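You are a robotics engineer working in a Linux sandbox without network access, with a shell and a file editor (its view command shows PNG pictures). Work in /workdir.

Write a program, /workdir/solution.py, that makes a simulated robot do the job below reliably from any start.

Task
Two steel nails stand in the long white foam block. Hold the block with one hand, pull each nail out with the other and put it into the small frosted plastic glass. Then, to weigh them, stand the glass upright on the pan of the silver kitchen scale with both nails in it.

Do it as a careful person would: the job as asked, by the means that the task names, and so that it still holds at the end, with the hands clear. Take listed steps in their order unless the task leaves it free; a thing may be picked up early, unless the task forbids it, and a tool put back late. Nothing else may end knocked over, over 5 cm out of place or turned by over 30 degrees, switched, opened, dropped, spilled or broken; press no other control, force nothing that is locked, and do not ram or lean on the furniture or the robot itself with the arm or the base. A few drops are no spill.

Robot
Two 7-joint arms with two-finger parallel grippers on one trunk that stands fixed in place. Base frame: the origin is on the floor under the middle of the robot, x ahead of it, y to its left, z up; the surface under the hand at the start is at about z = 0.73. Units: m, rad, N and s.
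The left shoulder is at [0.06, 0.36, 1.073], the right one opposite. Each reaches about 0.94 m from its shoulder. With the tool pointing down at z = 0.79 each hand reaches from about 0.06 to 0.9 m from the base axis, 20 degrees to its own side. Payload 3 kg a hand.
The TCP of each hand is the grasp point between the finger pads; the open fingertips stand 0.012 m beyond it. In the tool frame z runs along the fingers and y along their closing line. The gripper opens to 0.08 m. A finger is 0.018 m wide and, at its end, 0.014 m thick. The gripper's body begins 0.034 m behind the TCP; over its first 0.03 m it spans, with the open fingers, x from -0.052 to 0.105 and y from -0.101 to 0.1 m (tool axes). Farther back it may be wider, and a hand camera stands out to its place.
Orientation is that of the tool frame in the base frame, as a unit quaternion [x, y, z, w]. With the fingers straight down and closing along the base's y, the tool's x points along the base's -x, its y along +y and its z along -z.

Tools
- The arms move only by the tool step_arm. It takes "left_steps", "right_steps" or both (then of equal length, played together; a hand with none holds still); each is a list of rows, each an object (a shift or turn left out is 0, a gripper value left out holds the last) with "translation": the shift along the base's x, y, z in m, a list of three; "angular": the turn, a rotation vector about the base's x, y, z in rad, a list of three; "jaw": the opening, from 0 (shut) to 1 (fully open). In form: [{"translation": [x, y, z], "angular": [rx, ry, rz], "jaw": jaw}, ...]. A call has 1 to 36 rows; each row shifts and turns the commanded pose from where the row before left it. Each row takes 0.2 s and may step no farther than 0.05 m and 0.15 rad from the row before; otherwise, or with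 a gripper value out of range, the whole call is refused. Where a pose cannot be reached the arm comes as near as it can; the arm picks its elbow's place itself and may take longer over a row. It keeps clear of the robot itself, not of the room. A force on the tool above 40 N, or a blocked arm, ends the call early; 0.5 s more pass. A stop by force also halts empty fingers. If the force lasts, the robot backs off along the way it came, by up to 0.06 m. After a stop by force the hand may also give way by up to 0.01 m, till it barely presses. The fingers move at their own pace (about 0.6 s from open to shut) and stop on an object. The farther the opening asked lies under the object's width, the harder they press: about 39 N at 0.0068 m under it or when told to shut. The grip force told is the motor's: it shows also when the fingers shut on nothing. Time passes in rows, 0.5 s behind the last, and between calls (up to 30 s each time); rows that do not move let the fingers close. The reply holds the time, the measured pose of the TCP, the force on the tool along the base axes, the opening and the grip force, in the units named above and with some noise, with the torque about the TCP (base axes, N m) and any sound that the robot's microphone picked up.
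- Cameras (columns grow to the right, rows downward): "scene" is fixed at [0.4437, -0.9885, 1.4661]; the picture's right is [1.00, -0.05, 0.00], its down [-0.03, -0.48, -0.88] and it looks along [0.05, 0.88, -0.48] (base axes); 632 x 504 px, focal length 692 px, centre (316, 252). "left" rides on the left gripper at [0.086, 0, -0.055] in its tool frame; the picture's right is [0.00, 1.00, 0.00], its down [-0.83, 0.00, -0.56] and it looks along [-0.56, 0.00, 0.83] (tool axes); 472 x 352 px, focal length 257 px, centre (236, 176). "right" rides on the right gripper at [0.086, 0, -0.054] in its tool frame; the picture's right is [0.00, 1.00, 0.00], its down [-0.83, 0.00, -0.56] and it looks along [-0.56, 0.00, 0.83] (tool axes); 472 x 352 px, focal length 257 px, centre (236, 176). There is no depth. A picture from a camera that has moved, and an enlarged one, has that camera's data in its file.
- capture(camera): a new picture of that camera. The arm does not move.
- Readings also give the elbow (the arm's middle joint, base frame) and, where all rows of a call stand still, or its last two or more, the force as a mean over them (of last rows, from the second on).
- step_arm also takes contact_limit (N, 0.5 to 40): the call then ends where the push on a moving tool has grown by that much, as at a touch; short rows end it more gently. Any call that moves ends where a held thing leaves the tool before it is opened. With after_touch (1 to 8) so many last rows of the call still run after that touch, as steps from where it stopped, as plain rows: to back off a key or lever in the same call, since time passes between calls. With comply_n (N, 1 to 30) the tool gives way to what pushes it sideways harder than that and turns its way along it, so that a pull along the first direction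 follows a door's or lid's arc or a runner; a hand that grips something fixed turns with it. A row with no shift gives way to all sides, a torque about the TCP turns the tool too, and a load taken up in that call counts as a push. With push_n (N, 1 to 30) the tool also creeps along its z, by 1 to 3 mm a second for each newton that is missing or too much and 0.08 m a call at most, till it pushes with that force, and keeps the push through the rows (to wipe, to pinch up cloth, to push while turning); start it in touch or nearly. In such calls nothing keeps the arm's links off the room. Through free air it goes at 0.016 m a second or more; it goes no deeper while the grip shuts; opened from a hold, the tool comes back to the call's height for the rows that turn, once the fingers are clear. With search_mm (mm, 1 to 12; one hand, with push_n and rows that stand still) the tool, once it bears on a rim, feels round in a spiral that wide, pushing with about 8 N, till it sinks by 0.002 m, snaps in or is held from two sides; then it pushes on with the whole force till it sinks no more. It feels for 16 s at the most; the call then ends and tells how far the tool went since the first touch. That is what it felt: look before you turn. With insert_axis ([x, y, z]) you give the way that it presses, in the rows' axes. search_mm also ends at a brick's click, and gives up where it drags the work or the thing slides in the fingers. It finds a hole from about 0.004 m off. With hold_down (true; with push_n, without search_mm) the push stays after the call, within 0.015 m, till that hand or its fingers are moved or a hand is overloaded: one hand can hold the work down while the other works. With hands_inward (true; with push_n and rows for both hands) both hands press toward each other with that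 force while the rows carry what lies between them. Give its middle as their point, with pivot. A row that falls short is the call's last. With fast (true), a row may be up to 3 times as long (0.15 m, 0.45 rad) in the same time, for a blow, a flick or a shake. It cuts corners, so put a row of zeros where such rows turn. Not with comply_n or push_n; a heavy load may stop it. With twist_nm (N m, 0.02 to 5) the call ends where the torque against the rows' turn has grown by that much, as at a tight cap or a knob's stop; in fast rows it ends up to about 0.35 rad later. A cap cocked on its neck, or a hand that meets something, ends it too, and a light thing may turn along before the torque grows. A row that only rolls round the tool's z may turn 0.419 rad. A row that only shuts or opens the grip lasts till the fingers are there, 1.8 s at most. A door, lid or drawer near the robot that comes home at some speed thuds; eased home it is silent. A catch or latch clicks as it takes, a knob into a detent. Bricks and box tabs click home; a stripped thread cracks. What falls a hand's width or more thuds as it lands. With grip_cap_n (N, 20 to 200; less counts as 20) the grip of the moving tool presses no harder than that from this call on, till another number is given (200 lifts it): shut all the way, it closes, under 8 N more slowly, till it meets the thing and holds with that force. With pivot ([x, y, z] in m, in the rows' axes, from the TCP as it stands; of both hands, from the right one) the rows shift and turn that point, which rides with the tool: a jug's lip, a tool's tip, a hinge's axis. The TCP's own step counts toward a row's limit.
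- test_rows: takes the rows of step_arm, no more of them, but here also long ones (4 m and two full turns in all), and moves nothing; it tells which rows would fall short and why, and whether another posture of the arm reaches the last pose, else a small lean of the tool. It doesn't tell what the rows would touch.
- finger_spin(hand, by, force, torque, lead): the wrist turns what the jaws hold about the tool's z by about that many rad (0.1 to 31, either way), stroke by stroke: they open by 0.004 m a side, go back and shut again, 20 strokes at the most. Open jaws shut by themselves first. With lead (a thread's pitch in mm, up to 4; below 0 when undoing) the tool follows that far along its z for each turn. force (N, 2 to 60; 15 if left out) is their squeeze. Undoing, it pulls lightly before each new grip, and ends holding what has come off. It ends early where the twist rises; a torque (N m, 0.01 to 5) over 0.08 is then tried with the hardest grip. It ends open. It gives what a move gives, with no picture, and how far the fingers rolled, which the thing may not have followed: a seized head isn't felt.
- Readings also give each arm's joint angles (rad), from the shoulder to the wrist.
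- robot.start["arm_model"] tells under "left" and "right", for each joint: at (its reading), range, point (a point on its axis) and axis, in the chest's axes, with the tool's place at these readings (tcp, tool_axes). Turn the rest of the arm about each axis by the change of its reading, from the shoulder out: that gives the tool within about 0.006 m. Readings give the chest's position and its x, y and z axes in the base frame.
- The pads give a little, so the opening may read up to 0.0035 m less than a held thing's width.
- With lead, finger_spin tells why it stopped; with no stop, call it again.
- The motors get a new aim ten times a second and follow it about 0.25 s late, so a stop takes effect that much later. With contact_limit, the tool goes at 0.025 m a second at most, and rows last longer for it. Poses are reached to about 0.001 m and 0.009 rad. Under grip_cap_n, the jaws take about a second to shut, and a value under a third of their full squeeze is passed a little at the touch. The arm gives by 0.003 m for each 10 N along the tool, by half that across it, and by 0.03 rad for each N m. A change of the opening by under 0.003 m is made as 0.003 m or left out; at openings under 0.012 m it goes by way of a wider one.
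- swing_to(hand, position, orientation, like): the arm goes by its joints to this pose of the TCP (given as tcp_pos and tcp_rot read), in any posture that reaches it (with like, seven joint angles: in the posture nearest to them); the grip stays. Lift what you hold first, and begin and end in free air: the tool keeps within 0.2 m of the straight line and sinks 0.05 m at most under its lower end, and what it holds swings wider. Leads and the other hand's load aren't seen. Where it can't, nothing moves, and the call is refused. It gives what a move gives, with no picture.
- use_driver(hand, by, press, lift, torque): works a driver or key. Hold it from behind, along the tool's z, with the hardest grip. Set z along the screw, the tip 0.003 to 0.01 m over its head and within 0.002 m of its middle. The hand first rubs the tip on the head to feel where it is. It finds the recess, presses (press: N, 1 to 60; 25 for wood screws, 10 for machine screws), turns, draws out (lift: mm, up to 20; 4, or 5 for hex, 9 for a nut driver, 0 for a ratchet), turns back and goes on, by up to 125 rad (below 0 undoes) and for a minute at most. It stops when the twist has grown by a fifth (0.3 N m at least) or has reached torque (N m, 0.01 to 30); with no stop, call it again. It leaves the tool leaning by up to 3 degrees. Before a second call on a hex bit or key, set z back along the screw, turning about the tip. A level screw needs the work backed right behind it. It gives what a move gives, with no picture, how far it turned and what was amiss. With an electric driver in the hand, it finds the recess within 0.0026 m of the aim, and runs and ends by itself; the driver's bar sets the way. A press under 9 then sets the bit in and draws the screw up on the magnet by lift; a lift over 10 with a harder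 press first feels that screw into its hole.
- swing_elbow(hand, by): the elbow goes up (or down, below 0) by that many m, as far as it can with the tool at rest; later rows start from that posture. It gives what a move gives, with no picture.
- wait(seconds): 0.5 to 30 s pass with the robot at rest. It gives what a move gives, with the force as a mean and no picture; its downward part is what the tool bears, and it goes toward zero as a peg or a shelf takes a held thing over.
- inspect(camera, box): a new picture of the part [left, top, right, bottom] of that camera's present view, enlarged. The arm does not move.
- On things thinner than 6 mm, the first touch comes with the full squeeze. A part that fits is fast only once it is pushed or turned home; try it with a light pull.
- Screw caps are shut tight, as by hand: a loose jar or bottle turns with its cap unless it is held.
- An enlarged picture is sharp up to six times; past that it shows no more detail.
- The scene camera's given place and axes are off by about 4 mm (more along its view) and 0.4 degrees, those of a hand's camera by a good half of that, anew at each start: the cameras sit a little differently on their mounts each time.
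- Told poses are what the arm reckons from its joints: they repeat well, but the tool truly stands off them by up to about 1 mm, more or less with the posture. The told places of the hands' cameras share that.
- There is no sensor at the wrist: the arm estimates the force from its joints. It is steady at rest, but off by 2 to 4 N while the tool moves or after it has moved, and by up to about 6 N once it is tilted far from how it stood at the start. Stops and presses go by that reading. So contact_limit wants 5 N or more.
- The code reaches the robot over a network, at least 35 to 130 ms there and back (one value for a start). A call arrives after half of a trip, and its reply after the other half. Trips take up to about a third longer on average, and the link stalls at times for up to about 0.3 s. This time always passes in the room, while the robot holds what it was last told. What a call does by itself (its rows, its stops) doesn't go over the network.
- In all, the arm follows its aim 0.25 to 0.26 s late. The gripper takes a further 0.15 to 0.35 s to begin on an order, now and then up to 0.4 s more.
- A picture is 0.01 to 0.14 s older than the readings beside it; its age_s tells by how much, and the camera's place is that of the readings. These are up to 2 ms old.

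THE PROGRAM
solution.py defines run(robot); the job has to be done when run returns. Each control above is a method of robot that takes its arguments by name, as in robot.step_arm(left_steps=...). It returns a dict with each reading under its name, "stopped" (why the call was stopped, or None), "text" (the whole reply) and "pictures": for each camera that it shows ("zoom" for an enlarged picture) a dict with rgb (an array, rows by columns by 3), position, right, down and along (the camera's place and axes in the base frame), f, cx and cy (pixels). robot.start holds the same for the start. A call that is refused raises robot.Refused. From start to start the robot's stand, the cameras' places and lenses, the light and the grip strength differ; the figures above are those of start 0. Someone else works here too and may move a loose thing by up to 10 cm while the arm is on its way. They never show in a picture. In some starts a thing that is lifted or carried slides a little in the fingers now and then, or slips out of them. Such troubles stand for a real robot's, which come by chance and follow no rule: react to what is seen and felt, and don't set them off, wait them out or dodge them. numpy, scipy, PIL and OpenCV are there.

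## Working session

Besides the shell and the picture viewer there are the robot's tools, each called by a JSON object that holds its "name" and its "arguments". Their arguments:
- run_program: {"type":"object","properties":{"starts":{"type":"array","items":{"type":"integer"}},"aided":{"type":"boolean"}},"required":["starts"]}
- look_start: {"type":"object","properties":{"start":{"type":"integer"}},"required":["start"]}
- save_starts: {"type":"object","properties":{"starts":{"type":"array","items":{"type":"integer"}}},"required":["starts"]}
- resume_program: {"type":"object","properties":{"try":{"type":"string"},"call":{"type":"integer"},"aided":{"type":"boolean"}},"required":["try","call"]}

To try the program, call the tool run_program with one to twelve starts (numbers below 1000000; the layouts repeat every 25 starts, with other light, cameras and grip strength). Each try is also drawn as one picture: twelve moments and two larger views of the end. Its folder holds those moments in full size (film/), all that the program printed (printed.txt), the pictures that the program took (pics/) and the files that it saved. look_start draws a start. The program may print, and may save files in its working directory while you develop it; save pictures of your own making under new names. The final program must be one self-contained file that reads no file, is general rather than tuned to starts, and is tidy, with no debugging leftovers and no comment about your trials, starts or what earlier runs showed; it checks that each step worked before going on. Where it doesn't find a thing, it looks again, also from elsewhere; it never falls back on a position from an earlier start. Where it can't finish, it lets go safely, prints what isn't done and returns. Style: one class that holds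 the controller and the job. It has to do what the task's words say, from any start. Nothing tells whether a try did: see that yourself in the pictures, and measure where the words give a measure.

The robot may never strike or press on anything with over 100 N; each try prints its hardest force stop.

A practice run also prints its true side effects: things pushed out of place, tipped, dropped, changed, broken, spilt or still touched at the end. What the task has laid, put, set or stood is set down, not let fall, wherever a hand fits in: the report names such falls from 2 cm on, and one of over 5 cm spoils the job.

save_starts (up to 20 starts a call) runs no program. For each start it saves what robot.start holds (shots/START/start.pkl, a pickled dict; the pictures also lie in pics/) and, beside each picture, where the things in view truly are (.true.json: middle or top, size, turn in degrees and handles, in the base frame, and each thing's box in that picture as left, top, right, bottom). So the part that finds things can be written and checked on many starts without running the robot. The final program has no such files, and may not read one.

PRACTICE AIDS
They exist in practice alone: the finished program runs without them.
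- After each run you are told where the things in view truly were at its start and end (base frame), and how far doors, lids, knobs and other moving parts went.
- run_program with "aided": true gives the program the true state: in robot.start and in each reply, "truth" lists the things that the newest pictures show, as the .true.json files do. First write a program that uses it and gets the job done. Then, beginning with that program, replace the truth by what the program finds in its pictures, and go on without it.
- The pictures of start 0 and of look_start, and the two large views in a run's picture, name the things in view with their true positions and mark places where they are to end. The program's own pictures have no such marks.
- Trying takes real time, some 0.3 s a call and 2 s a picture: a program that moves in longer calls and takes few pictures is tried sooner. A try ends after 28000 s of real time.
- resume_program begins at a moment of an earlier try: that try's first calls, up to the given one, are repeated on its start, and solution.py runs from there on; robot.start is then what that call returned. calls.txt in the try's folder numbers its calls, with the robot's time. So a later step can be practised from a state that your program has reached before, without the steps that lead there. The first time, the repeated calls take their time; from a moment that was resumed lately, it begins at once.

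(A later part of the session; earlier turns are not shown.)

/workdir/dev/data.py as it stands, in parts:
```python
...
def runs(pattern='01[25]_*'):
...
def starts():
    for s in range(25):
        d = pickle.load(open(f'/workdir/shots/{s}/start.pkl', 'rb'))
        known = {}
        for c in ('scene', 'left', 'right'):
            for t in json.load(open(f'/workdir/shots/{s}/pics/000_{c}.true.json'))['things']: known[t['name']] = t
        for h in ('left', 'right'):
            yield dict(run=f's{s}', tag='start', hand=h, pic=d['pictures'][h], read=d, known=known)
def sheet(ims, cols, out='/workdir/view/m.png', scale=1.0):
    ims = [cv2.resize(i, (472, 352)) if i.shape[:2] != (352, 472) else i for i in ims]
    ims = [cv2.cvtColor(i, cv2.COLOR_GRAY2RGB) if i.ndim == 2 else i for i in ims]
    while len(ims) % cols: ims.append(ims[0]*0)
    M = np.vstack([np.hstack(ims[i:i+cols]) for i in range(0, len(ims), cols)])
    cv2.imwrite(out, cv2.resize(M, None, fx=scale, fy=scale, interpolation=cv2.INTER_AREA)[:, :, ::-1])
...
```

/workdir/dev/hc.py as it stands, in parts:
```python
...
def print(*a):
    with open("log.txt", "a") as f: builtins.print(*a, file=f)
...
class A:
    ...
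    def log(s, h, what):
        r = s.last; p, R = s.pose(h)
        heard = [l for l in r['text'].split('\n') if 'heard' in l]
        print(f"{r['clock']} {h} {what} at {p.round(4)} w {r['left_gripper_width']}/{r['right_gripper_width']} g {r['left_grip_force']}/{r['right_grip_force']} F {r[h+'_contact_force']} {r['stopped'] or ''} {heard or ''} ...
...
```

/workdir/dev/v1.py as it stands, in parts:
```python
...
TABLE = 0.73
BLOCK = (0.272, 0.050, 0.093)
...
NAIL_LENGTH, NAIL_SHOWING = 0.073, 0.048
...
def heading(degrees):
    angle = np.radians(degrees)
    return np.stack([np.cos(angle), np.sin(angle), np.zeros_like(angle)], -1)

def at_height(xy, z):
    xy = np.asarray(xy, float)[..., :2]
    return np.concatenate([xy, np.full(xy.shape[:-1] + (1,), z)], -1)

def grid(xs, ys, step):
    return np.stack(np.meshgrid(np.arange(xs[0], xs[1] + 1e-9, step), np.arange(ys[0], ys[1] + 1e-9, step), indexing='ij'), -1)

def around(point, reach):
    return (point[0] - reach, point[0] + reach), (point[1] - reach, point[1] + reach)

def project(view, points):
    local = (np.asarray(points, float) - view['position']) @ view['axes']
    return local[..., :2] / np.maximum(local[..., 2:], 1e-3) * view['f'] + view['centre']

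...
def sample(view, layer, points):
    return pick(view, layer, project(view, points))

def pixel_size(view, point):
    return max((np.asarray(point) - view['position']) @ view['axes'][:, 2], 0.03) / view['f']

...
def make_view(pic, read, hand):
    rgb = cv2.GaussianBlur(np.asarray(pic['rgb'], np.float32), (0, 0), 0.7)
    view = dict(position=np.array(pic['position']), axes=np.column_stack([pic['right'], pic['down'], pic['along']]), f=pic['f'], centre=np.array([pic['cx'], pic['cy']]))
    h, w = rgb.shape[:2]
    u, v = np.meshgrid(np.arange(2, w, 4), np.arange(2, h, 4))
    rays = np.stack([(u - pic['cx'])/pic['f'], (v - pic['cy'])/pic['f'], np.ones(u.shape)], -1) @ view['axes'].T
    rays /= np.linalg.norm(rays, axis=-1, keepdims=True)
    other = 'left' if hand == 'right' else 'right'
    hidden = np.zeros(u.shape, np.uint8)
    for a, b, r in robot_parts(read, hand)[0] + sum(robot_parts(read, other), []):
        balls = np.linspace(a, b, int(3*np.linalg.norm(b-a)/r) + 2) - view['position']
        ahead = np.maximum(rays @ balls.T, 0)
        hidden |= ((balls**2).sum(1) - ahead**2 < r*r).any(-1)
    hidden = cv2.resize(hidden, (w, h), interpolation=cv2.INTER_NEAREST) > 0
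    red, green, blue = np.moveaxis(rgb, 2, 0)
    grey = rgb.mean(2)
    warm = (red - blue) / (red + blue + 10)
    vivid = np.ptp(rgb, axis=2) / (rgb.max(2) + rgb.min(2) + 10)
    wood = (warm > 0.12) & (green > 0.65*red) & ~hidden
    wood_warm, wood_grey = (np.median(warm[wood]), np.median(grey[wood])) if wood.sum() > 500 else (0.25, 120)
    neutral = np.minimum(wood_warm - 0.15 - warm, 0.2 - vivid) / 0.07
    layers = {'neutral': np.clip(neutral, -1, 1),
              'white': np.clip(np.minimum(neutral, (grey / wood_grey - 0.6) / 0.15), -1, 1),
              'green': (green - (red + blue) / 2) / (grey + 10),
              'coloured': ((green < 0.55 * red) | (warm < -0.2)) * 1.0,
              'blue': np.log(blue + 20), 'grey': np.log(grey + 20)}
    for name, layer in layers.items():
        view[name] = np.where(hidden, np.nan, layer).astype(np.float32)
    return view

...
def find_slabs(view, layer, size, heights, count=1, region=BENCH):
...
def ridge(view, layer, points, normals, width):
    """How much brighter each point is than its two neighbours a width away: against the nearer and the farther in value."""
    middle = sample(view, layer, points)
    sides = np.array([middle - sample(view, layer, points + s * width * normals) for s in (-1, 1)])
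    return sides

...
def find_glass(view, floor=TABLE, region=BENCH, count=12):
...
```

```bash
cd /workdir && python3 - <<'E'
s=open('dev/v1.py').read()
s=s.replace("""    h, w = rgb.shape[:2]
    u, v =""","""    view['grey'] = np.log(rgb.mean(2) + 20)
    view['shift'] = mount_error(view, read, hand)
    view['position'] = view['position'] - view['shift']
    h, w = rgb.shape[:2]
    u, v =""")
s+='''
def mount_error(view, read, hand):
    tcp = np.array(read[hand + '_tcp_pos']); axes = Rotation.from_quat(read[hand + '_tcp_rot']).as_matrix()
    half = read[hand + '_gripper_width'] / 2
    cell = grid((0.002, 0.017), (-0.004, 0.019), 0.0002)
    errors = []
    for side in (-1, 1):
        face = np.stack([np.full(cell.shape[:2], 0.009), side * (half + cell[..., 0]), cell[..., 1]], -1)
        patch = sample(view, 'grey', tcp + face @ axes.T)
        seam = patch[10:] - patch[:-10]
        if not np.isfinite(seam).all():
            return np.zeros(3)
        row = seam[:, :35].mean(1).argmax()
        level = seam[row, :35].mean()
        if level < 0.2:
            return np.zeros(3)
        end = np.cumsum(seam[row] - level / 2).argmax()
        errors.append((0, side * (cell[row + 5, 0, 0] - 0.0095), cell[0, end, 1] - 0.0098))
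    error = axes @ np.mean(errors, 0)
    ray = tcp - view['position']
    return error - ray * (error @ ray) / (ray @ ray)

def darkness(view, points, directions):
    """How much darker than both its sides each point of a thin line is."""
    across = np.cross(directions, points - view['position'])
    across /= np.linalg.norm(across, axis=-1, keepdims=True) + 1e-9
    width = max(0.0028, 2.5 * pixel_size(view, points.reshape(-1, 3).mean(0)))
    return -ridge(view, 'blue', points, across, width).max(0)

def standing_nails(view, xy, count=4):
    top = TABLE + BLOCK[2]
    up = np.array([0, 0, 1.0])
    feet = at_height(xy, top).reshape(-1, 3)
    slope = np.linalg.norm((feet.mean(0) - view['position'])[:2]) / (view['position'][2] - top)
    dark = lambda heights: np.nan_to_num(np.clip(darkness(view, feet[:, None] + heights[:, None] * up, up), 0, 0.25)).mean(1) / 0.25
    shaft = dark(np.linspace(0.001, NAIL_SHOWING - 0.008, 24))
    foot = dark(np.linspace(0.0005, 0.004, 4) / slope) - dark(-np.linspace(0.001, 0.005, 4) / slope)
    score = shaft + foot / 2
    found = []
    for _ in range(count):
        k = score.argmax()
        near = (np.linalg.norm(feet - feet[k], axis=1) < 0.003) & (score > score[k] - 0.08)
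        found.append((feet[near].mean(0)[:2], shaft[k], foot[k]))
        score[np.linalg.norm(feet - feet[k], axis=1) < 0.02] = -9
    return found
'''
open('dev/v1.py','w').write(s)
E
cat > dev/t4.py <<'E'
import sys,time,itertools; sys.path.insert(0,'/workdir/dev')
from data import *; from v1 import *
from collections import defaultdict
np.set_printoptions(precision=2,suppress=True,linewidth=200)
for blur in (0,1.6):
  R=defaultdict(list);F=defaultdict(list);G=defaultdict(list); S=[]
  for r in runs():
    if r['tag'] not in('watch1','watch2','watchz','hover0','hover1','hoverz0','hoverz1','over0','over1','glass0','survey'): continue
    pic=dict(r['pic'])
    if blur: pic['rgb']=cv2.GaussianBlur(pic['rgb'],(0,0),blur)
    v=make_view(pic,r['read'],r['hand']); S.append((r['tag'],np.linalg.norm(v['shift'])))
    g=r['known']['frosted plastic glass']
    if r['tag'] in('over0','over1','glass0','hover0','survey','watch1') and abs(g['centre'][2]-0.763)<0.002 and g['tilt']<2:
        G[r['tag']].append((find_glass(v,region=around(g['centre'],0.06),count=2)[0][0]-g['centre'][:2])*1000)
    if r['tag'] in('over0','over1','glass0'): continue
    b=np.array(r['known']['polystyrene foam block']['centre']); N=[np.array(t['centre'][:2]) for t in r['nails'] if t['centre'][2]>0.83 and t['tilt']<5 and abs(t['centre'][1]-b[1])<0.02]
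    if 'hover' in r['tag']:
        n=min(N,key=lambda n:np.linalg.norm(n-r['read']['right_tcp_pos'][:2])); N=[n]; xy=grid(*around(n+[0.003,-0.002],0.014),0.0005); fs=standing_nails(v,xy,1)
    else: xy=grid((b[0]-0.13,b[0]+0.13),(b[1]-0.02,b[1]+0.02),0.001); fs=standing_nails(v,xy)
    k=r['tag']+r['hand'][0]
    for n in N:
        f=min(fs,key=lambda f:np.linalg.norm(f[0]-n)); R[k].append([*(f[0]-n)*1000,*f[1:]])
    F[k]+=[f[1:] for f in fs if min(np.linalg.norm(f[0]-n) for n in N)>0.012]
  print('blur',blur,'uncalibrated',[t for t,s in S if s==0 and 'z' not in t],'max shift',max(s for t,s in S))
  for k in R:
    a=np.array(R[k]); print(k,len(a),'err',a[:,:2].mean(0),a[:,:2].std(0),abs(a[:,:2]).max(0),'min shaft,foot',a[:,2:].min(0),'false',np.array(F[k]).max(0) if F[k] else '')
  for k in G: a=np.array(G[k]); print('glass',k,a.mean(0),a.std(0),abs(a).max(0))
E
python3 dev/t4.py
```

```text
blur 0 uncalibrated [] max shift 0.005847297218598051
surveyl 22 err [-2.65  0.77] [1.77 1.09] [5.5 2.5] min shaft,foot [0.89 0.62] false [0.69 0.91]
surveyr 22 err [-33.73   3.87] [36.45  9.16] [85. 18.] min shaft,foot [ 0.06 -0.21] false [0.79 0.96]
watch1r 22 err [ 0.14 -0.99] [1.13 1.47] [2.  3.5] min shaft,foot [0.64 0.82] false [0.79 0.78]
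watch2r 22 err [0.44 0.38] [0.78 2.23] [1.5  5.25] min shaft,foot [0.6  0.85] false [0.78 0.8 ]
hover0r 11 err [0.85 0.54] [1.08 0.84] [2.2 1.8] min shaft,foot [1.   0.99] false 
hover1r 11 err [0.95 1.3 ] [0.65 0.66] [2.2  2.54] min shaft,foot [0.99 0.96] false 
watchzr 20 err [-1.   -1.36] [1.22 2.1 ] [3.67 4.5 ] min shaft,foot [0.53 0.93] false [0.79 0.9 ]
hoverz0r 10 err [0.3  0.02] [1.36 2.14] [3.   3.47] min shaft,foot [1. 1.] false 
hoverz1r 10 err [0.57 0.35] [1.96 2.22] [3.25 2.88] min shaft,foot [0.98 0.88] false 
glass survey [-1.57  0.14] [1.52 1.58] [4.5 4. ]
glass watch1 [-0.    1.27] [0.74 2.4 ] [1.5 4.5]
glass hover0 [-0.41  2.64] [2.24 1.55] [4.5 5. ]
glass over0 [0.32 0.73] [1.09 0.86] [2. 2.]
glass over1 [0.73 0.68] [0.72 0.83] [2. 2.]
glass glass0 [-0.31 -0.37] [1.6  0.65] [2.5 1.5]
blur 1.6 uncalibrated [] max shift 0.005932017680309591
surveyl 22 err [-2.26  0.8 ] [1.91 1.22] [5.5 2.8] min shaft,foot [0.24 0.17] false [0.29 0.22]
surveyr 22 err [-33.97   4.08] [37.68  8.45] [94.78 18.  ] min shaft,foot [ 0.02 -0.24] false [0.45 0.21]
watch1r 22 err [ 0.16 -0.26] [1.1  1.32] [2. 3.] min shaft,foot [0.23 0.25] false [0.45 0.  ]
watch2r 22 err [0.39 1.16] [0.75 1.79] [1.83 5.  ] min shaft,foot [0.22 0.25] false [0.39 0.  ]
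hover0r 11 err [0.88 0.6 ] [1.04 0.83] [2.07 1.71] min shaft,foot [1.   0.89] false 
hover1r 11 err [0.88 1.26] [0.41 0.79] [1.87 2.83] min shaft,foot [0.98 0.81] false 
watchzr 20 err [-1.09 -1.51] [1.22 2.07] [3.75 4.  ] min shaft,foot [0.5  0.85] false [0.78 0.72]
hoverz0r 10 err [0.76 0.07] [1.16 2.14] [3.   3.43] min shaft,foot [1. 1.] false 
hoverz1r 10 err [1.14 0.35] [1.2  2.16] [3.   3.12] min shaft,foot [0.96 0.85] false 
glass survey [-1.5   0.11] [1.48 1.67] [4.5 4. ]
glass watch1 [0.32 1.27] [0.78 2.28] [1.5 4.5]
glass hover0 [-0.41  2.77] [2.22 1.59] [4.5 5.5]
glass over0 [0.41 0.77] [1.08 0.81] [2. 2.]
glass over1 [0.64 0.64] [0.83 0.86] [2. 2.]
glass glass0 [-0.38 -0.12] [1.6  0.54] [3. 1.]
```

```bash
cd /workdir && cat > dev/t5.py <<'E'
import sys,time,itertools; sys.path.insert(0,'/workdir/dev')
from data import *; from v1 import *
np.set_printoptions(precision=2,suppress=True,linewidth=200)
ims=[]
for r in runs():
    if r['tag']!='watch2': continue
    v=make_view(r['pic'],r['read'],r['hand'])
    b=np.array(r['known']['polystyrene foam block']['centre'])
    xy=grid((b[0]-0.13,b[0]+0.13),(b[1]-0.02,b[1]+0.02),0.001); fs=standing_nails(v,xy,5)
    print(r['run'][-5:],[(((f[0]-b[:2])*1000).round().tolist(),round(float(f[1]),2),round(float(f[2]),2)) for f in fs])
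    c,yaw,q=find_slabs(v,'white',BLOCK,(TABLE,TABLE+BLOCK[2]))[0]
    print('      block',((c-b[:2])*1000).round(1),round(yaw,1),q,r['known']['polystyrene foam block']['size'],r['known']['polystyrene foam block']['yaw'])
    im=cv2.resize(r['pic']['rgb'],None,fx=2,fy=2,interpolation=cv2.INTER_CUBIC)
    pts=np.array([at_height(c,z)+s*.136*heading(yaw)+t*.025*heading(yaw+90) for z in(0.73,.823) for s in(-1,1) for t in(-1,1)])
    for p in project(v,pts): cv2.circle(im,tuple((p*2).astype(int)),3,(255,0,0),-1)
    ims.append(im[150:502,220:692])
sheet(ims[:8],4,scale=0.8)
E
python3 dev/t5.py
```

```text
rt108 [([44.0, 0.0], 1.0, 0.95), ([-48.0, -0.0], 0.82, 0.96), ([52.0, 20.0], 0.75, 0.0), ([37.0, -19.0], 0.56, -0.01), ([-95.0, -1.0], 0.1, 0.82)]
      block [-0.2  6.7] 0.4 [0.96 0.04 0.07 0.78] [0.272, 0.05, 0.093] 180.0
t1001 [([45.0, 3.0], 1.0, 0.9), ([-49.0, 4.0], 0.63, 0.92), ([37.0, -17.0], 0.56, 0.0), ([-2.0, 4.0], 0.11, 0.68), ([-47.0, -18.0], 0.43, -0.02)]
      block [1.1 4. ] -1.2 [0.98 0.72 0.   1.  ] [0.272, 0.05, 0.093] 180.0
10012 [([46.0, 0.0], 1.0, 0.91), ([-47.0, 1.0], 0.72, 0.93), ([53.0, 20.0], 0.77, 0.0), ([38.0, -20.0], 0.56, 0.0), ([-46.0, -20.0], 0.45, -0.01)]
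      block [ 1.1 -0.6] 1.6 [0.65 0.81 0.08 0.97] [0.272, 0.05, 0.093] 180.0
t2002 [([45.0, 3.0], 1.0, 0.9), ([-47.0, 4.0], 0.8, 0.94), ([37.0, -18.0], 0.54, 0.0), ([-46.0, -17.0], 0.46, 0.0), ([-1.0, 3.0], 0.1, 0.67)]
      block [-0.4  6.9] -0.8 [0.96 0.16 0.05 0.97] [0.272, 0.05, 0.093] 180.0
t3003 [([45.0, 4.0], 1.0, 0.91), ([-47.0, 5.0], 0.87, 0.9), ([37.0, -17.0], 0.55, 0.0), ([-46.0, -17.0], 0.5, 0.01), ([-93.0, 3.0], 0.08, 0.65)]
      block [-0.8  1. ] 0.5 [0.17 0.91 0.16 0.98] [0.272, 0.05, 0.093] 180.0
t4004 [([46.0, 3.0], 1.0, 0.93), ([-48.0, 4.0], 0.71, 0.93), ([38.0, -17.0], 0.56, 0.01), ([-1.0, 4.0], 0.11, 0.8), ([-47.0, -18.0], 0.46, 0.01)]
      block [1.6 3.1] 0.9 [0.88 0.84 0.07 0.99] [0.272, 0.05, 0.093] 180.0
t5005 [([46.0, 1.0], 1.0, 0.94), ([-46.0, 1.0], 0.6, 0.91), ([54.0, 20.0], 0.75, 0.0), ([38.0, -19.0], 0.56, 0.01), ([0.0, 1.0], 0.1, 0.68)]
      block [ 1.8 -1.3] 2.1 [0.54 0.85 0.15 0.99] [0.272, 0.05, 0.093] -180.0
t6006 [([47.0, 6.0], 1.0, 0.88), ([-47.0, 7.0], 0.74, 0.85), ([39.0, -14.0], 0.56, 0.0), ([-45.0, -15.0], 0.47, 0.0), ([-1.0, 6.0], 0.08, 0.49)]
      block [2.2 4.8] 1.6 [0.6  0.86 0.05 0.98] [0.272, 0.05, 0.093] -180.0
t7007 [([45.0, 2.0], 1.0, 0.86), ([-49.0, 1.0], 0.69, 0.87), ([52.0, 20.0], 0.78, 0.0), ([37.0, -19.0], 0.56, 0.01), ([-48.0, -20.0], 0.48, -0.0)]
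      block [2.4 2.1] 0.2 [0.98 0.73 0.   1.  ] [0.272, 0.05, 0.093] -180.0
t8009 [([45.0, 3.0], 1.0, 0.85), ([-47.0, 5.0], 0.6, 0.92), ([37.0, -17.0], 0.56, 0.0), ([-46.0, -17.0], 0.41, 0.01), ([-1.0, 4.0], 0.09, 0.6)]
      block [-1.2  7. ] -0.6 [0.96 0.19 0.09 0.96] [0.272, 0.05, 0.093] 180.0
t9010 [([46.0, 7.0], 0.99, 0.87), ([-47.0, 7.0], 0.69, 0.88), ([38.0, -13.0], 0.55, 0.0), ([-46.0, -14.0], 0.46, 0.0), ([-1.0, 7.0], 0.09, 0.48)]
      block [2.  4.9] 1.2 [0.68 0.94 0.08 1.  ] [0.272, 0.05, 0.093] 180.0
```

View /workdir/view/m.png

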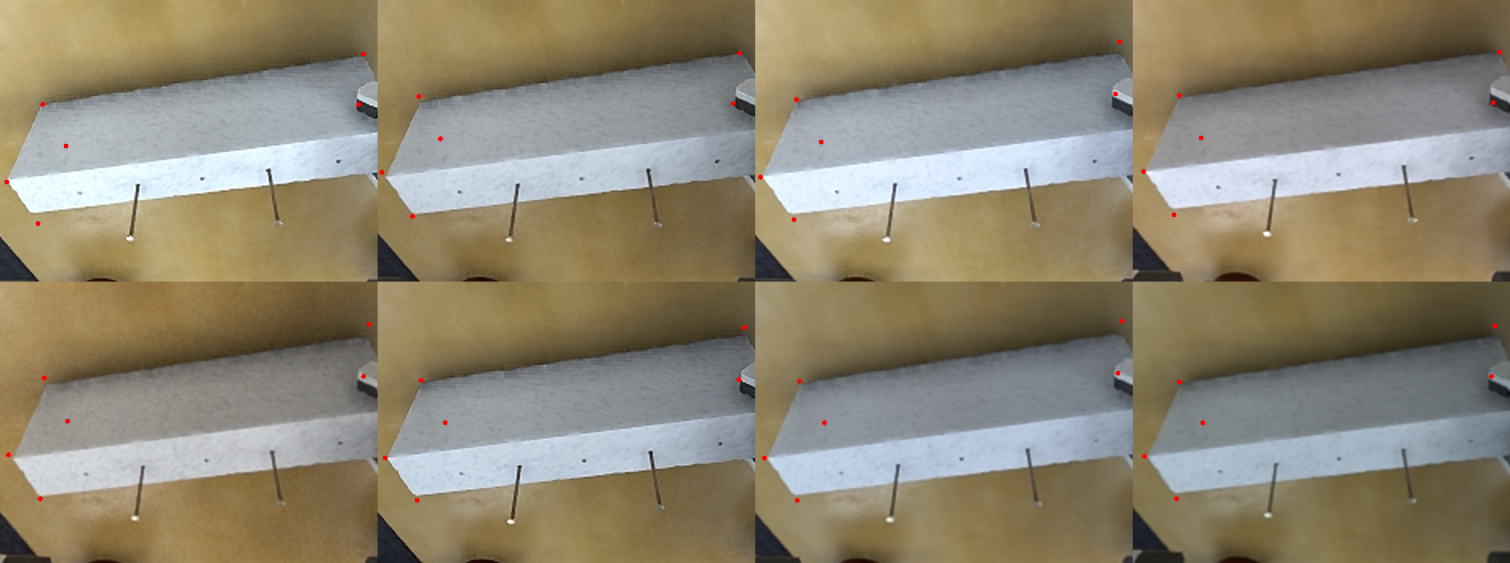

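```bash
cd /workdir && head -12 runs/015_start1001/calls.txt | cut -c1-200; cat > dev/t6.py <<'E'
import sys,time,itertools; sys.path.insert(0,'/workdir/dev')
from data import *; from v1 import *
np.set_printoptions(precision=2,suppress=True,linewidth=200)
ims=[];G=[]
for r in runs():
    h=r['hand']
    if r['run']=='015_start4004' and r['tag'] in('survey','watch1','hover0','over0','in0','hover1','over1','glass0','scale1'):
        R=Rotation.from_quat(r['read'][h+'_tcp_rot']).as_matrix()
        print(r['tag'],h,R.T@(np.array(r['pic']['position'])-r['read'][h+'_tcp_pos'])*1000,(R.T@r['pic']['along']).round(4)*100,r['read']['taken'],r['pic'].get('age_s'))
    if r['tag'] in('scale0','end'):
        v=make_view(r['pic'],r['read'],h); s=np.array(r['known']['kitchen scale pan']['top'])+[0.018,0,0]
        xy=grid((-0.11,0.11),(-0.085,0.085),0.001); g=np.nan_to_num(sample(v,'green',at_height(xy+s[:2],0.748)))
        m=(g>0.05)&(xy[...,0]<0.1)&(abs(xy[...,1])<0.07)&(xy[...,0]>0)
        if m.any(): G.append([*np.percentile(xy[m][:,0],[3,97])*1000,*np.percentile(xy[m][:,1],[3,97])*1000,g[(abs(xy[...,0]-0.086)<0.009)&(abs(xy[...,1])<0.025)].mean(),g[(abs(xy[...,0]+0.086)<0.009)&(abs(xy[...,1])<0.025)].mean()])
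print(np.array(G)[::2])
P=np.array([[*d['read']['left_tcp_pos'],*d['read']['right_tcp_pos']] for d in starts()]);print(P.min(0),P.max(0))
E
python3 dev/t6.py
```

```text
1 1.2 s step_arm
2 2.6 s step_arm
3 2.8 s capture
4 2.9 s capture
5 3.0 s inspect
6 4.6 s step_arm
7 7.3 s step_arm
8 10.2 s step_arm
9 11.4 s step_arm
10 11.5 s capture
11 13.5 s step_arm
12 15.3 s step_arm
survey left [ 85.92   0.28 -55.18] [-56.2   -0.04  82.72]  0.127
survey right [ 85.83  -1.44 -54.63] [-56.34   0.08  82.63]  0.101
watch1 right [ 86.94  -0.2  -54.69] [-56.38   0.1   82.6 ]  0.126
hover0 right [ 85.09   1.23 -54.51] [-56.32   0.18  82.63]  0.124
over0 right [ 85.38   1.88 -54.73] [-56.13   0.07  82.75]  0.101
in0 right [ 85.43   1.64 -54.64] [-56.32   0.03  82.64]  0.114
hover1 right [ 85.23   1.13 -54.56] [-56.24   0.16  82.68]  0.127
over1 right [ 85.16   1.38 -54.74] [-56.16   0.12  82.74]  0.114
glass0 right [ 85.27  -1.69 -54.65] [-56.22   0.16  82.71]  0.127
scale1 right [ 85.5   -1.55 -54.72] [-56.23   0.26  82.69]  0.106
scale1 left [ 86.08  -0.48 -54.89] [-56.3    0.4   82.64]  0.126
[[ 76.    94.   -23.07  29.     0.07   0.01]
 [ 74.    95.   -28.    15.     0.07   0.  ]
 [ 74.    93.   -22.    29.     0.06  -0.01]
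 [ 76.    95.   -28.     4.63   0.04  -0.02]
 [ 74.    97.   -28.    29.     0.1    0.  ]
 [ 75.    95.87 -28.     9.     0.06  -0.  ]
 [ 73.    95.   -28.    28.     0.09   0.01]
 [ 73.    95.   -28.    27.     0.08   0.  ]
 [ 76.    98.   -29.    15.     0.08   0.02]
 [ 70.    95.   -28.    30.     0.09   0.01]
 [ 72.    95.   -27.    30.     0.09   0.01]
 [ 78.    97.   -28.     5.     0.05  -0.01]
 [ 78.    95.   -27.     2.     0.04  -0.02]]
[ 0.43  0.19  0.96  0.48 -0.31  0.96] [ 0.66  0.41  1.06  0.66 -0.09  1.06]
```

```bash
cd /workdir; ls; ls dev; wc -l dev/*.py; cat dev/c2.py
```

```text
dev
pics
runs
shots
solution.py
start0
summ.py
view
base.py
c1.py
c2.py
data.py
e1.py
e2.py
e3.py
e4.py
e5.py
e6.py
e7.py
e8.py
fmt.sh
h6.py
hc.py
last.sh
mont.py
t0.py
t1.py
t2.py
t3.py
t4.py
t5.py
t6.py
v0.py
v1.py
   60 dev/base.py
  148 dev/c1.py
  155 dev/c2.py
   26 dev/data.py
   22 dev/e1.py
   12 dev/e2.py
   20 dev/e3.py
   19 dev/e4.py
   84 dev/e5.py
  121 dev/e6.py
   93 dev/e7.py
   91 dev/e8.py
   60 dev/h6.py
   80 dev/hc.py
   14 dev/mont.py
   23 dev/t0.py
   21 dev/t1.py
   21 dev/t2.py
   24 dev/t3.py
   27 dev/t4.py
   17 dev/t5.py
   16 dev/t6.py
   34 dev/v0.py
  213 dev/v1.py
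 1401 total
import builtins, pickle
import numpy as np
from scipy.spatial.transform import Rotation as Rot
def print(*a):
    with open("log.txt", "a") as f: builtins.print(*a, file=f)
DOWN = np.diag([-1.0, 1.0, -1.0])
SH = {'left': np.array([0.06, 0.36]), 'right': np.array([0.06, -0.36])}
SIDE = {'left': 1, 'right': -1}
CAM = np.array([0.086, 0, -0.055]); ALONG = np.array([-0.562, 0, 0.827])
def frame(yaw, lean):
    return Rot.from_euler('ZY', [yaw, -lean], degrees=True).as_matrix() @ DOWN
def viewpoint(target, att, dist):
    R = frame(*att)
    return np.array(target) - R @ (ALONG*dist + CAM), att
class A:
    def __init__(s, robot):
        s.robot = robot; s.last = robot.start; s.att = {'left': (0, 0), 'right': (0, 0)}; s.known = {}; s.rec = []; s.carry = False; s.note()
    def note(s):
        for t in s.last.get('truth', []):
            n = t['name']
            if 'centre' in t and n in ('polystyrene foam block', 'frosted plastic glass', 'kitchen scale'):
                o = s.known.get(n)
                if o and np.linalg.norm(np.subtract(o['centre'], t['centre'])) > 0.008 and not s.carry:
                    print('   MOVED', n, o['centre'], '->', t['centre'], t.get('yaw'), t.get('tilt'))
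            s.known[n] = t
    def pose(s, h):
        return np.array(s.last[h+'_tcp_pos']), Rot.from_quat(s.last[h+'_tcp_rot']).as_matrix()
    def rows(s, h, way, step=0.04, jaw=None):
        p, R = s.pose(h); a = np.array(s.att[h], float); out = []
        for q, b in way:
            q = np.array(q, float); b = a if b is None else np.array(b, float)
            n = max(1, int(np.ceil(max(np.linalg.norm(q-p)/step, np.linalg.norm(b-a)/7.5))))
            for k in range(1, n+1):
                Q = frame(*(a+(b-a)*k/n))
                row = {'translation': ((q-p)/n).tolist(), 'angular': Rot.from_matrix(Q@R.T).as_rotvec().tolist()}
                if jaw is not None: row['jaw'] = jaw/0.08
                out.append(row); R = Q
            p, a = q, b
        return out, p, a
    def log(s, h, what):
        r = s.last; p, R = s.pose(h)
        heard = [l for l in r['text'].split('\n') if 'heard' in l]
        print(f"{r['clock']} {h} {what} at {p.round(4)} w {r['left_gripper_width']}/{r['right_gripper_width']} g {r['left_grip_force']}/{r['right_grip_force']} F {r[h+'_contact_force']} {r['stopped'] or ''} {heard or ''}")
    def go(s, h, way, step=0.04, jaw=None, **kw):
        rows, p, a = s.rows(h, way, step, jaw)
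        for i in range(0, len(rows), 36):
            s.last = s.robot.step_arm(**{h+'_steps': rows[i:i+36]}, **kw)
            if s.last['stopped']: break
        s.note()
        e = np.linalg.norm(s.pose(h)[0]-p)
        s.log(h, f'go {a.round(0)} ' + (f'SHORT {e:.3f}' if e > 0.004 else ''))
        R = s.pose(h)[1]; yaw = np.degrees(np.arctan2(-R[0, 1], R[1, 1])); yaw += 360*round((a[0]-yaw)/360)
        lean = np.degrees(np.arctan2(-R[2, 0], -R[2, 2]))
        s.att[h] = (yaw, lean)
        if e > 0.004 and 'contact_limit' not in kw:
            if s.last['stopped'] and 'left the tool' in s.last['stopped']: return s.go(h, way[-1:], step, jaw, **kw)
            raise RuntimeError('short')
    def jaw(s, h, w, n=3):
        s.last = s.robot.step_arm(**{h+'_steps': [{'jaw': w/0.08}]*n}); s.note(); s.log(h, f'jaw {w}')
    def can(s, h, way):
        t = s.robot.test_rows(**{h+'_steps': s.rows(h, way)[0][:36]})['text']
        if 'every row' not in t: print('    no', way[-1][1], t[t.find(':'):][:90])
        return 'every row' in t
    def snap(s, h, tag, box=None):
        r = s.robot.capture(camera=h) if box is None else s.robot.inspect(camera=h, box=box)
        s.last = {**s.last, **r}; s.note()
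        pic = r['pictures'][h if box is None else 'zoom']
        s.rec.append(dict(tag=tag, hand=h, pic=pic, read={k: v for k, v in s.last.items() if k not in ('pictures', 'text')}))
    def zoom(s, h, tag, centre, radius):
        p, R = s.pose(h); cam = p + R@CAM; al = R@ALONG; rt = R[:, 1]; dn = np.cross(al, rt)
        d = np.array(centre) - cam; z = d@al
        u, v, r = 236 + 257*(d@rt)/z, 176 + 257*(d@dn)/z, 257*radius/z
        r = min(r, 170); w = r*472/352
        u = np.clip(u, w, 472-w); v = np.clip(v, r, 352-r)
        s.snap(h, tag, [int(u-w), int(v-r), int(u+w), int(v+r)])
def run(robot):
    c = A(robot)
    try: job(c)
    except RuntimeError as e: print('FAILED', e)
    pickle.dump(c.rec, open('rec.pkl', 'wb'))

def job(c):
    H, P = 'left', 'right'
    blk = lambda: c.known['polystyrene foam block']
    gl = lambda: np.array(c.known['frosted plastic glass']['centre'])
    flip = -180*SIDE[P]
    c.go(P, [viewpoint([0.72, -0.12, 0.76], (10, -5), 0.40)])
    c.go(H, [viewpoint([0.74, 0.16, 0.78], (-10, -5), 0.40)])
    c.snap(H, 'survey'); c.snap(P, 'survey'); c.zoom(P, 'surveyz', gl(), 0.08)
    offs = [np.array([-0.049, 0.003]), np.array([0.045, 0.002])]
    c.go(H, [([0.5, 0.3, 1.03], None)])
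    for _ in range(3):
        b = np.array(blk()['centre']); yaw = (blk()['yaw'] + 90) % 180 - 90
        u = np.array([np.cos(np.radians(yaw)), np.sin(np.radians(yaw)), 0]); v = np.cross([0, 0, 1], u)
        g = b + u*(-0.124); g[2] = 0.801
        c.go(P, [viewpoint([b[0], b[1], 0.81], (yaw+80, 10), 0.30)])
        c.go(H, [(g - 0.07*u + [0, 0, 0.13], (yaw, 38))], jaw=0.08)
        c.go(H, [(g - 0.035*u + [0, 0, 0.04], None)])
        c.snap(P, 'watch1')
        if np.linalg.norm(np.array(blk()['centre']) - b) < 0.004: break
    c.go(H, [(g, None)], step=0.02)
    for w in (0.056, 0.0507, 0.0476, 0.0445): c.jaw(H, w, 4)
    c.snap(P, 'watch2'); c.zoom(P, 'watchz', b + [0, 0, 0.06], 0.105)
    for k in (0, 1):
        n = b + u*offs[k][0] + v*offs[k][1]
        d = n[:2] - SH[P]; dist = np.linalg.norm(d); head = np.degrees(np.arctan2(d[1], d[0]))
        if k == 0: c.go(P, [([b[0], b[1]-0.15, 0.95], (head+flip, 0))])
        for lean, dh in [(l, dh) for l in range(0, 51, 5) for dh in (0, 15, -15)]:
            if 0.719 + 0.207*np.sin(np.radians(lean)) + 0.088*np.cos(np.radians(lean)) < dist + 0.015: continue
            att = (head + dh + flip, -lean)
            way = [([n[0], n[1], 0.905], att), ([n[0], n[1], 0.859], att)]
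            if c.can(P, way): break
        else: raise RuntimeError('no way')
        c.go(P, way[:1], jaw=0.036); c.snap(P, f'hover{k}'); c.zoom(P, f'hoverz{k}', [n[0], n[1], 0.85], 0.035)
        c.go(P, way[1:], step=0.02)
        c.jaw(P, 0)
        c.go(P, [([n[0], n[1], 0.865], None)], step=0.002)
        c.go(P, [([n[0], n[1], 0.90], None)], step=0.01)
        for _ in range(3):
            p = gl(); d = p[:2] - SH[P]
            a2 = (np.degrees(np.arctan2(d[1], d[0])) + flip, -lean + (7 if k else -7))
            c.go(P, [([p[0], p[1], 0.90], a2)])
            c.snap(P, f'over{k}')
            c.go(P, [([p[0], p[1], 0.835], a2)], step=0.02)
            c.snap(P, f'deep{k}')
            if np.linalg.norm(gl() - p) < 0.004: break
        c.go(P, [([p[0], p[1], 0.802], a2)], step=0.015)
        c.jaw(P, 0.0125)
        c.go(P, [([p[0], p[1], 0.90], a2)], step=0.02)
        c.go(P, [([p[0], p[1], 0.90], (a2[0], -10))], step=0.02, jaw=0.08)
        c.snap(P, f'in{k}'); c.zoom(P, f'inz{k}', gl(), 0.055)
    c.jaw(H, 0.08)
    c.go(H, [(g - 0.05*u + [0, 0, 0.06], None), ([0.5, 0.36, 1.0], (0, 0))])
    c.go(P, [([0.68, p[1]-0.05, 0.97], (0, 0))], jaw=0.08)
    s = c.known['kitchen scale pan']['top']
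    c.go(H, [viewpoint(s, (-85, 15), 0.48)]); c.snap(H, 'scale0')
    for _ in range(3):
        p = gl()
        c.go(P, [([p[0], p[1], 0.90], (0, 0))]); c.snap(P, 'glass0')
        c.go(P, [([p[0], p[1], 0.83], None)]); c.snap(P, 'glass1')
        if np.linalg.norm(gl() - p) < 0.004: break
    c.go(P, [([p[0], p[1], 0.783], None)], step=0.015)
    c.jaw(P, 0.060); c.jaw(P, 0.053)
    c.carry = True
    c.go(P, [([p[0], p[1], 0.813], None)], step=0.01); c.snap(P, 'lifted')
    s = c.known['kitchen scale pan']['top']
    c.go(P, [([(s[0]+p[0])/2, (s[1]+p[1])/2, 0.813], None)], step=0.02)
    for _ in range(2):
        s = c.known['kitchen scale pan']['top']
        c.go(P, [([s[0], s[1], 0.813], None)], step=0.02)
    c.snap(P, 'scale1'); c.snap(H, 'scale1')
    c.go(P, [([s[0], s[1], 0.798], None)], step=0.003, contact_limit=5)
    c.jaw(P, 0.08)
    c.go(P, [([s[0], s[1], 0.92], None)], step=0.02)
    c.snap(P, 'end'); c.zoom(P, 'endz', gl(), 0.055); c.snap(H, 'end')
```

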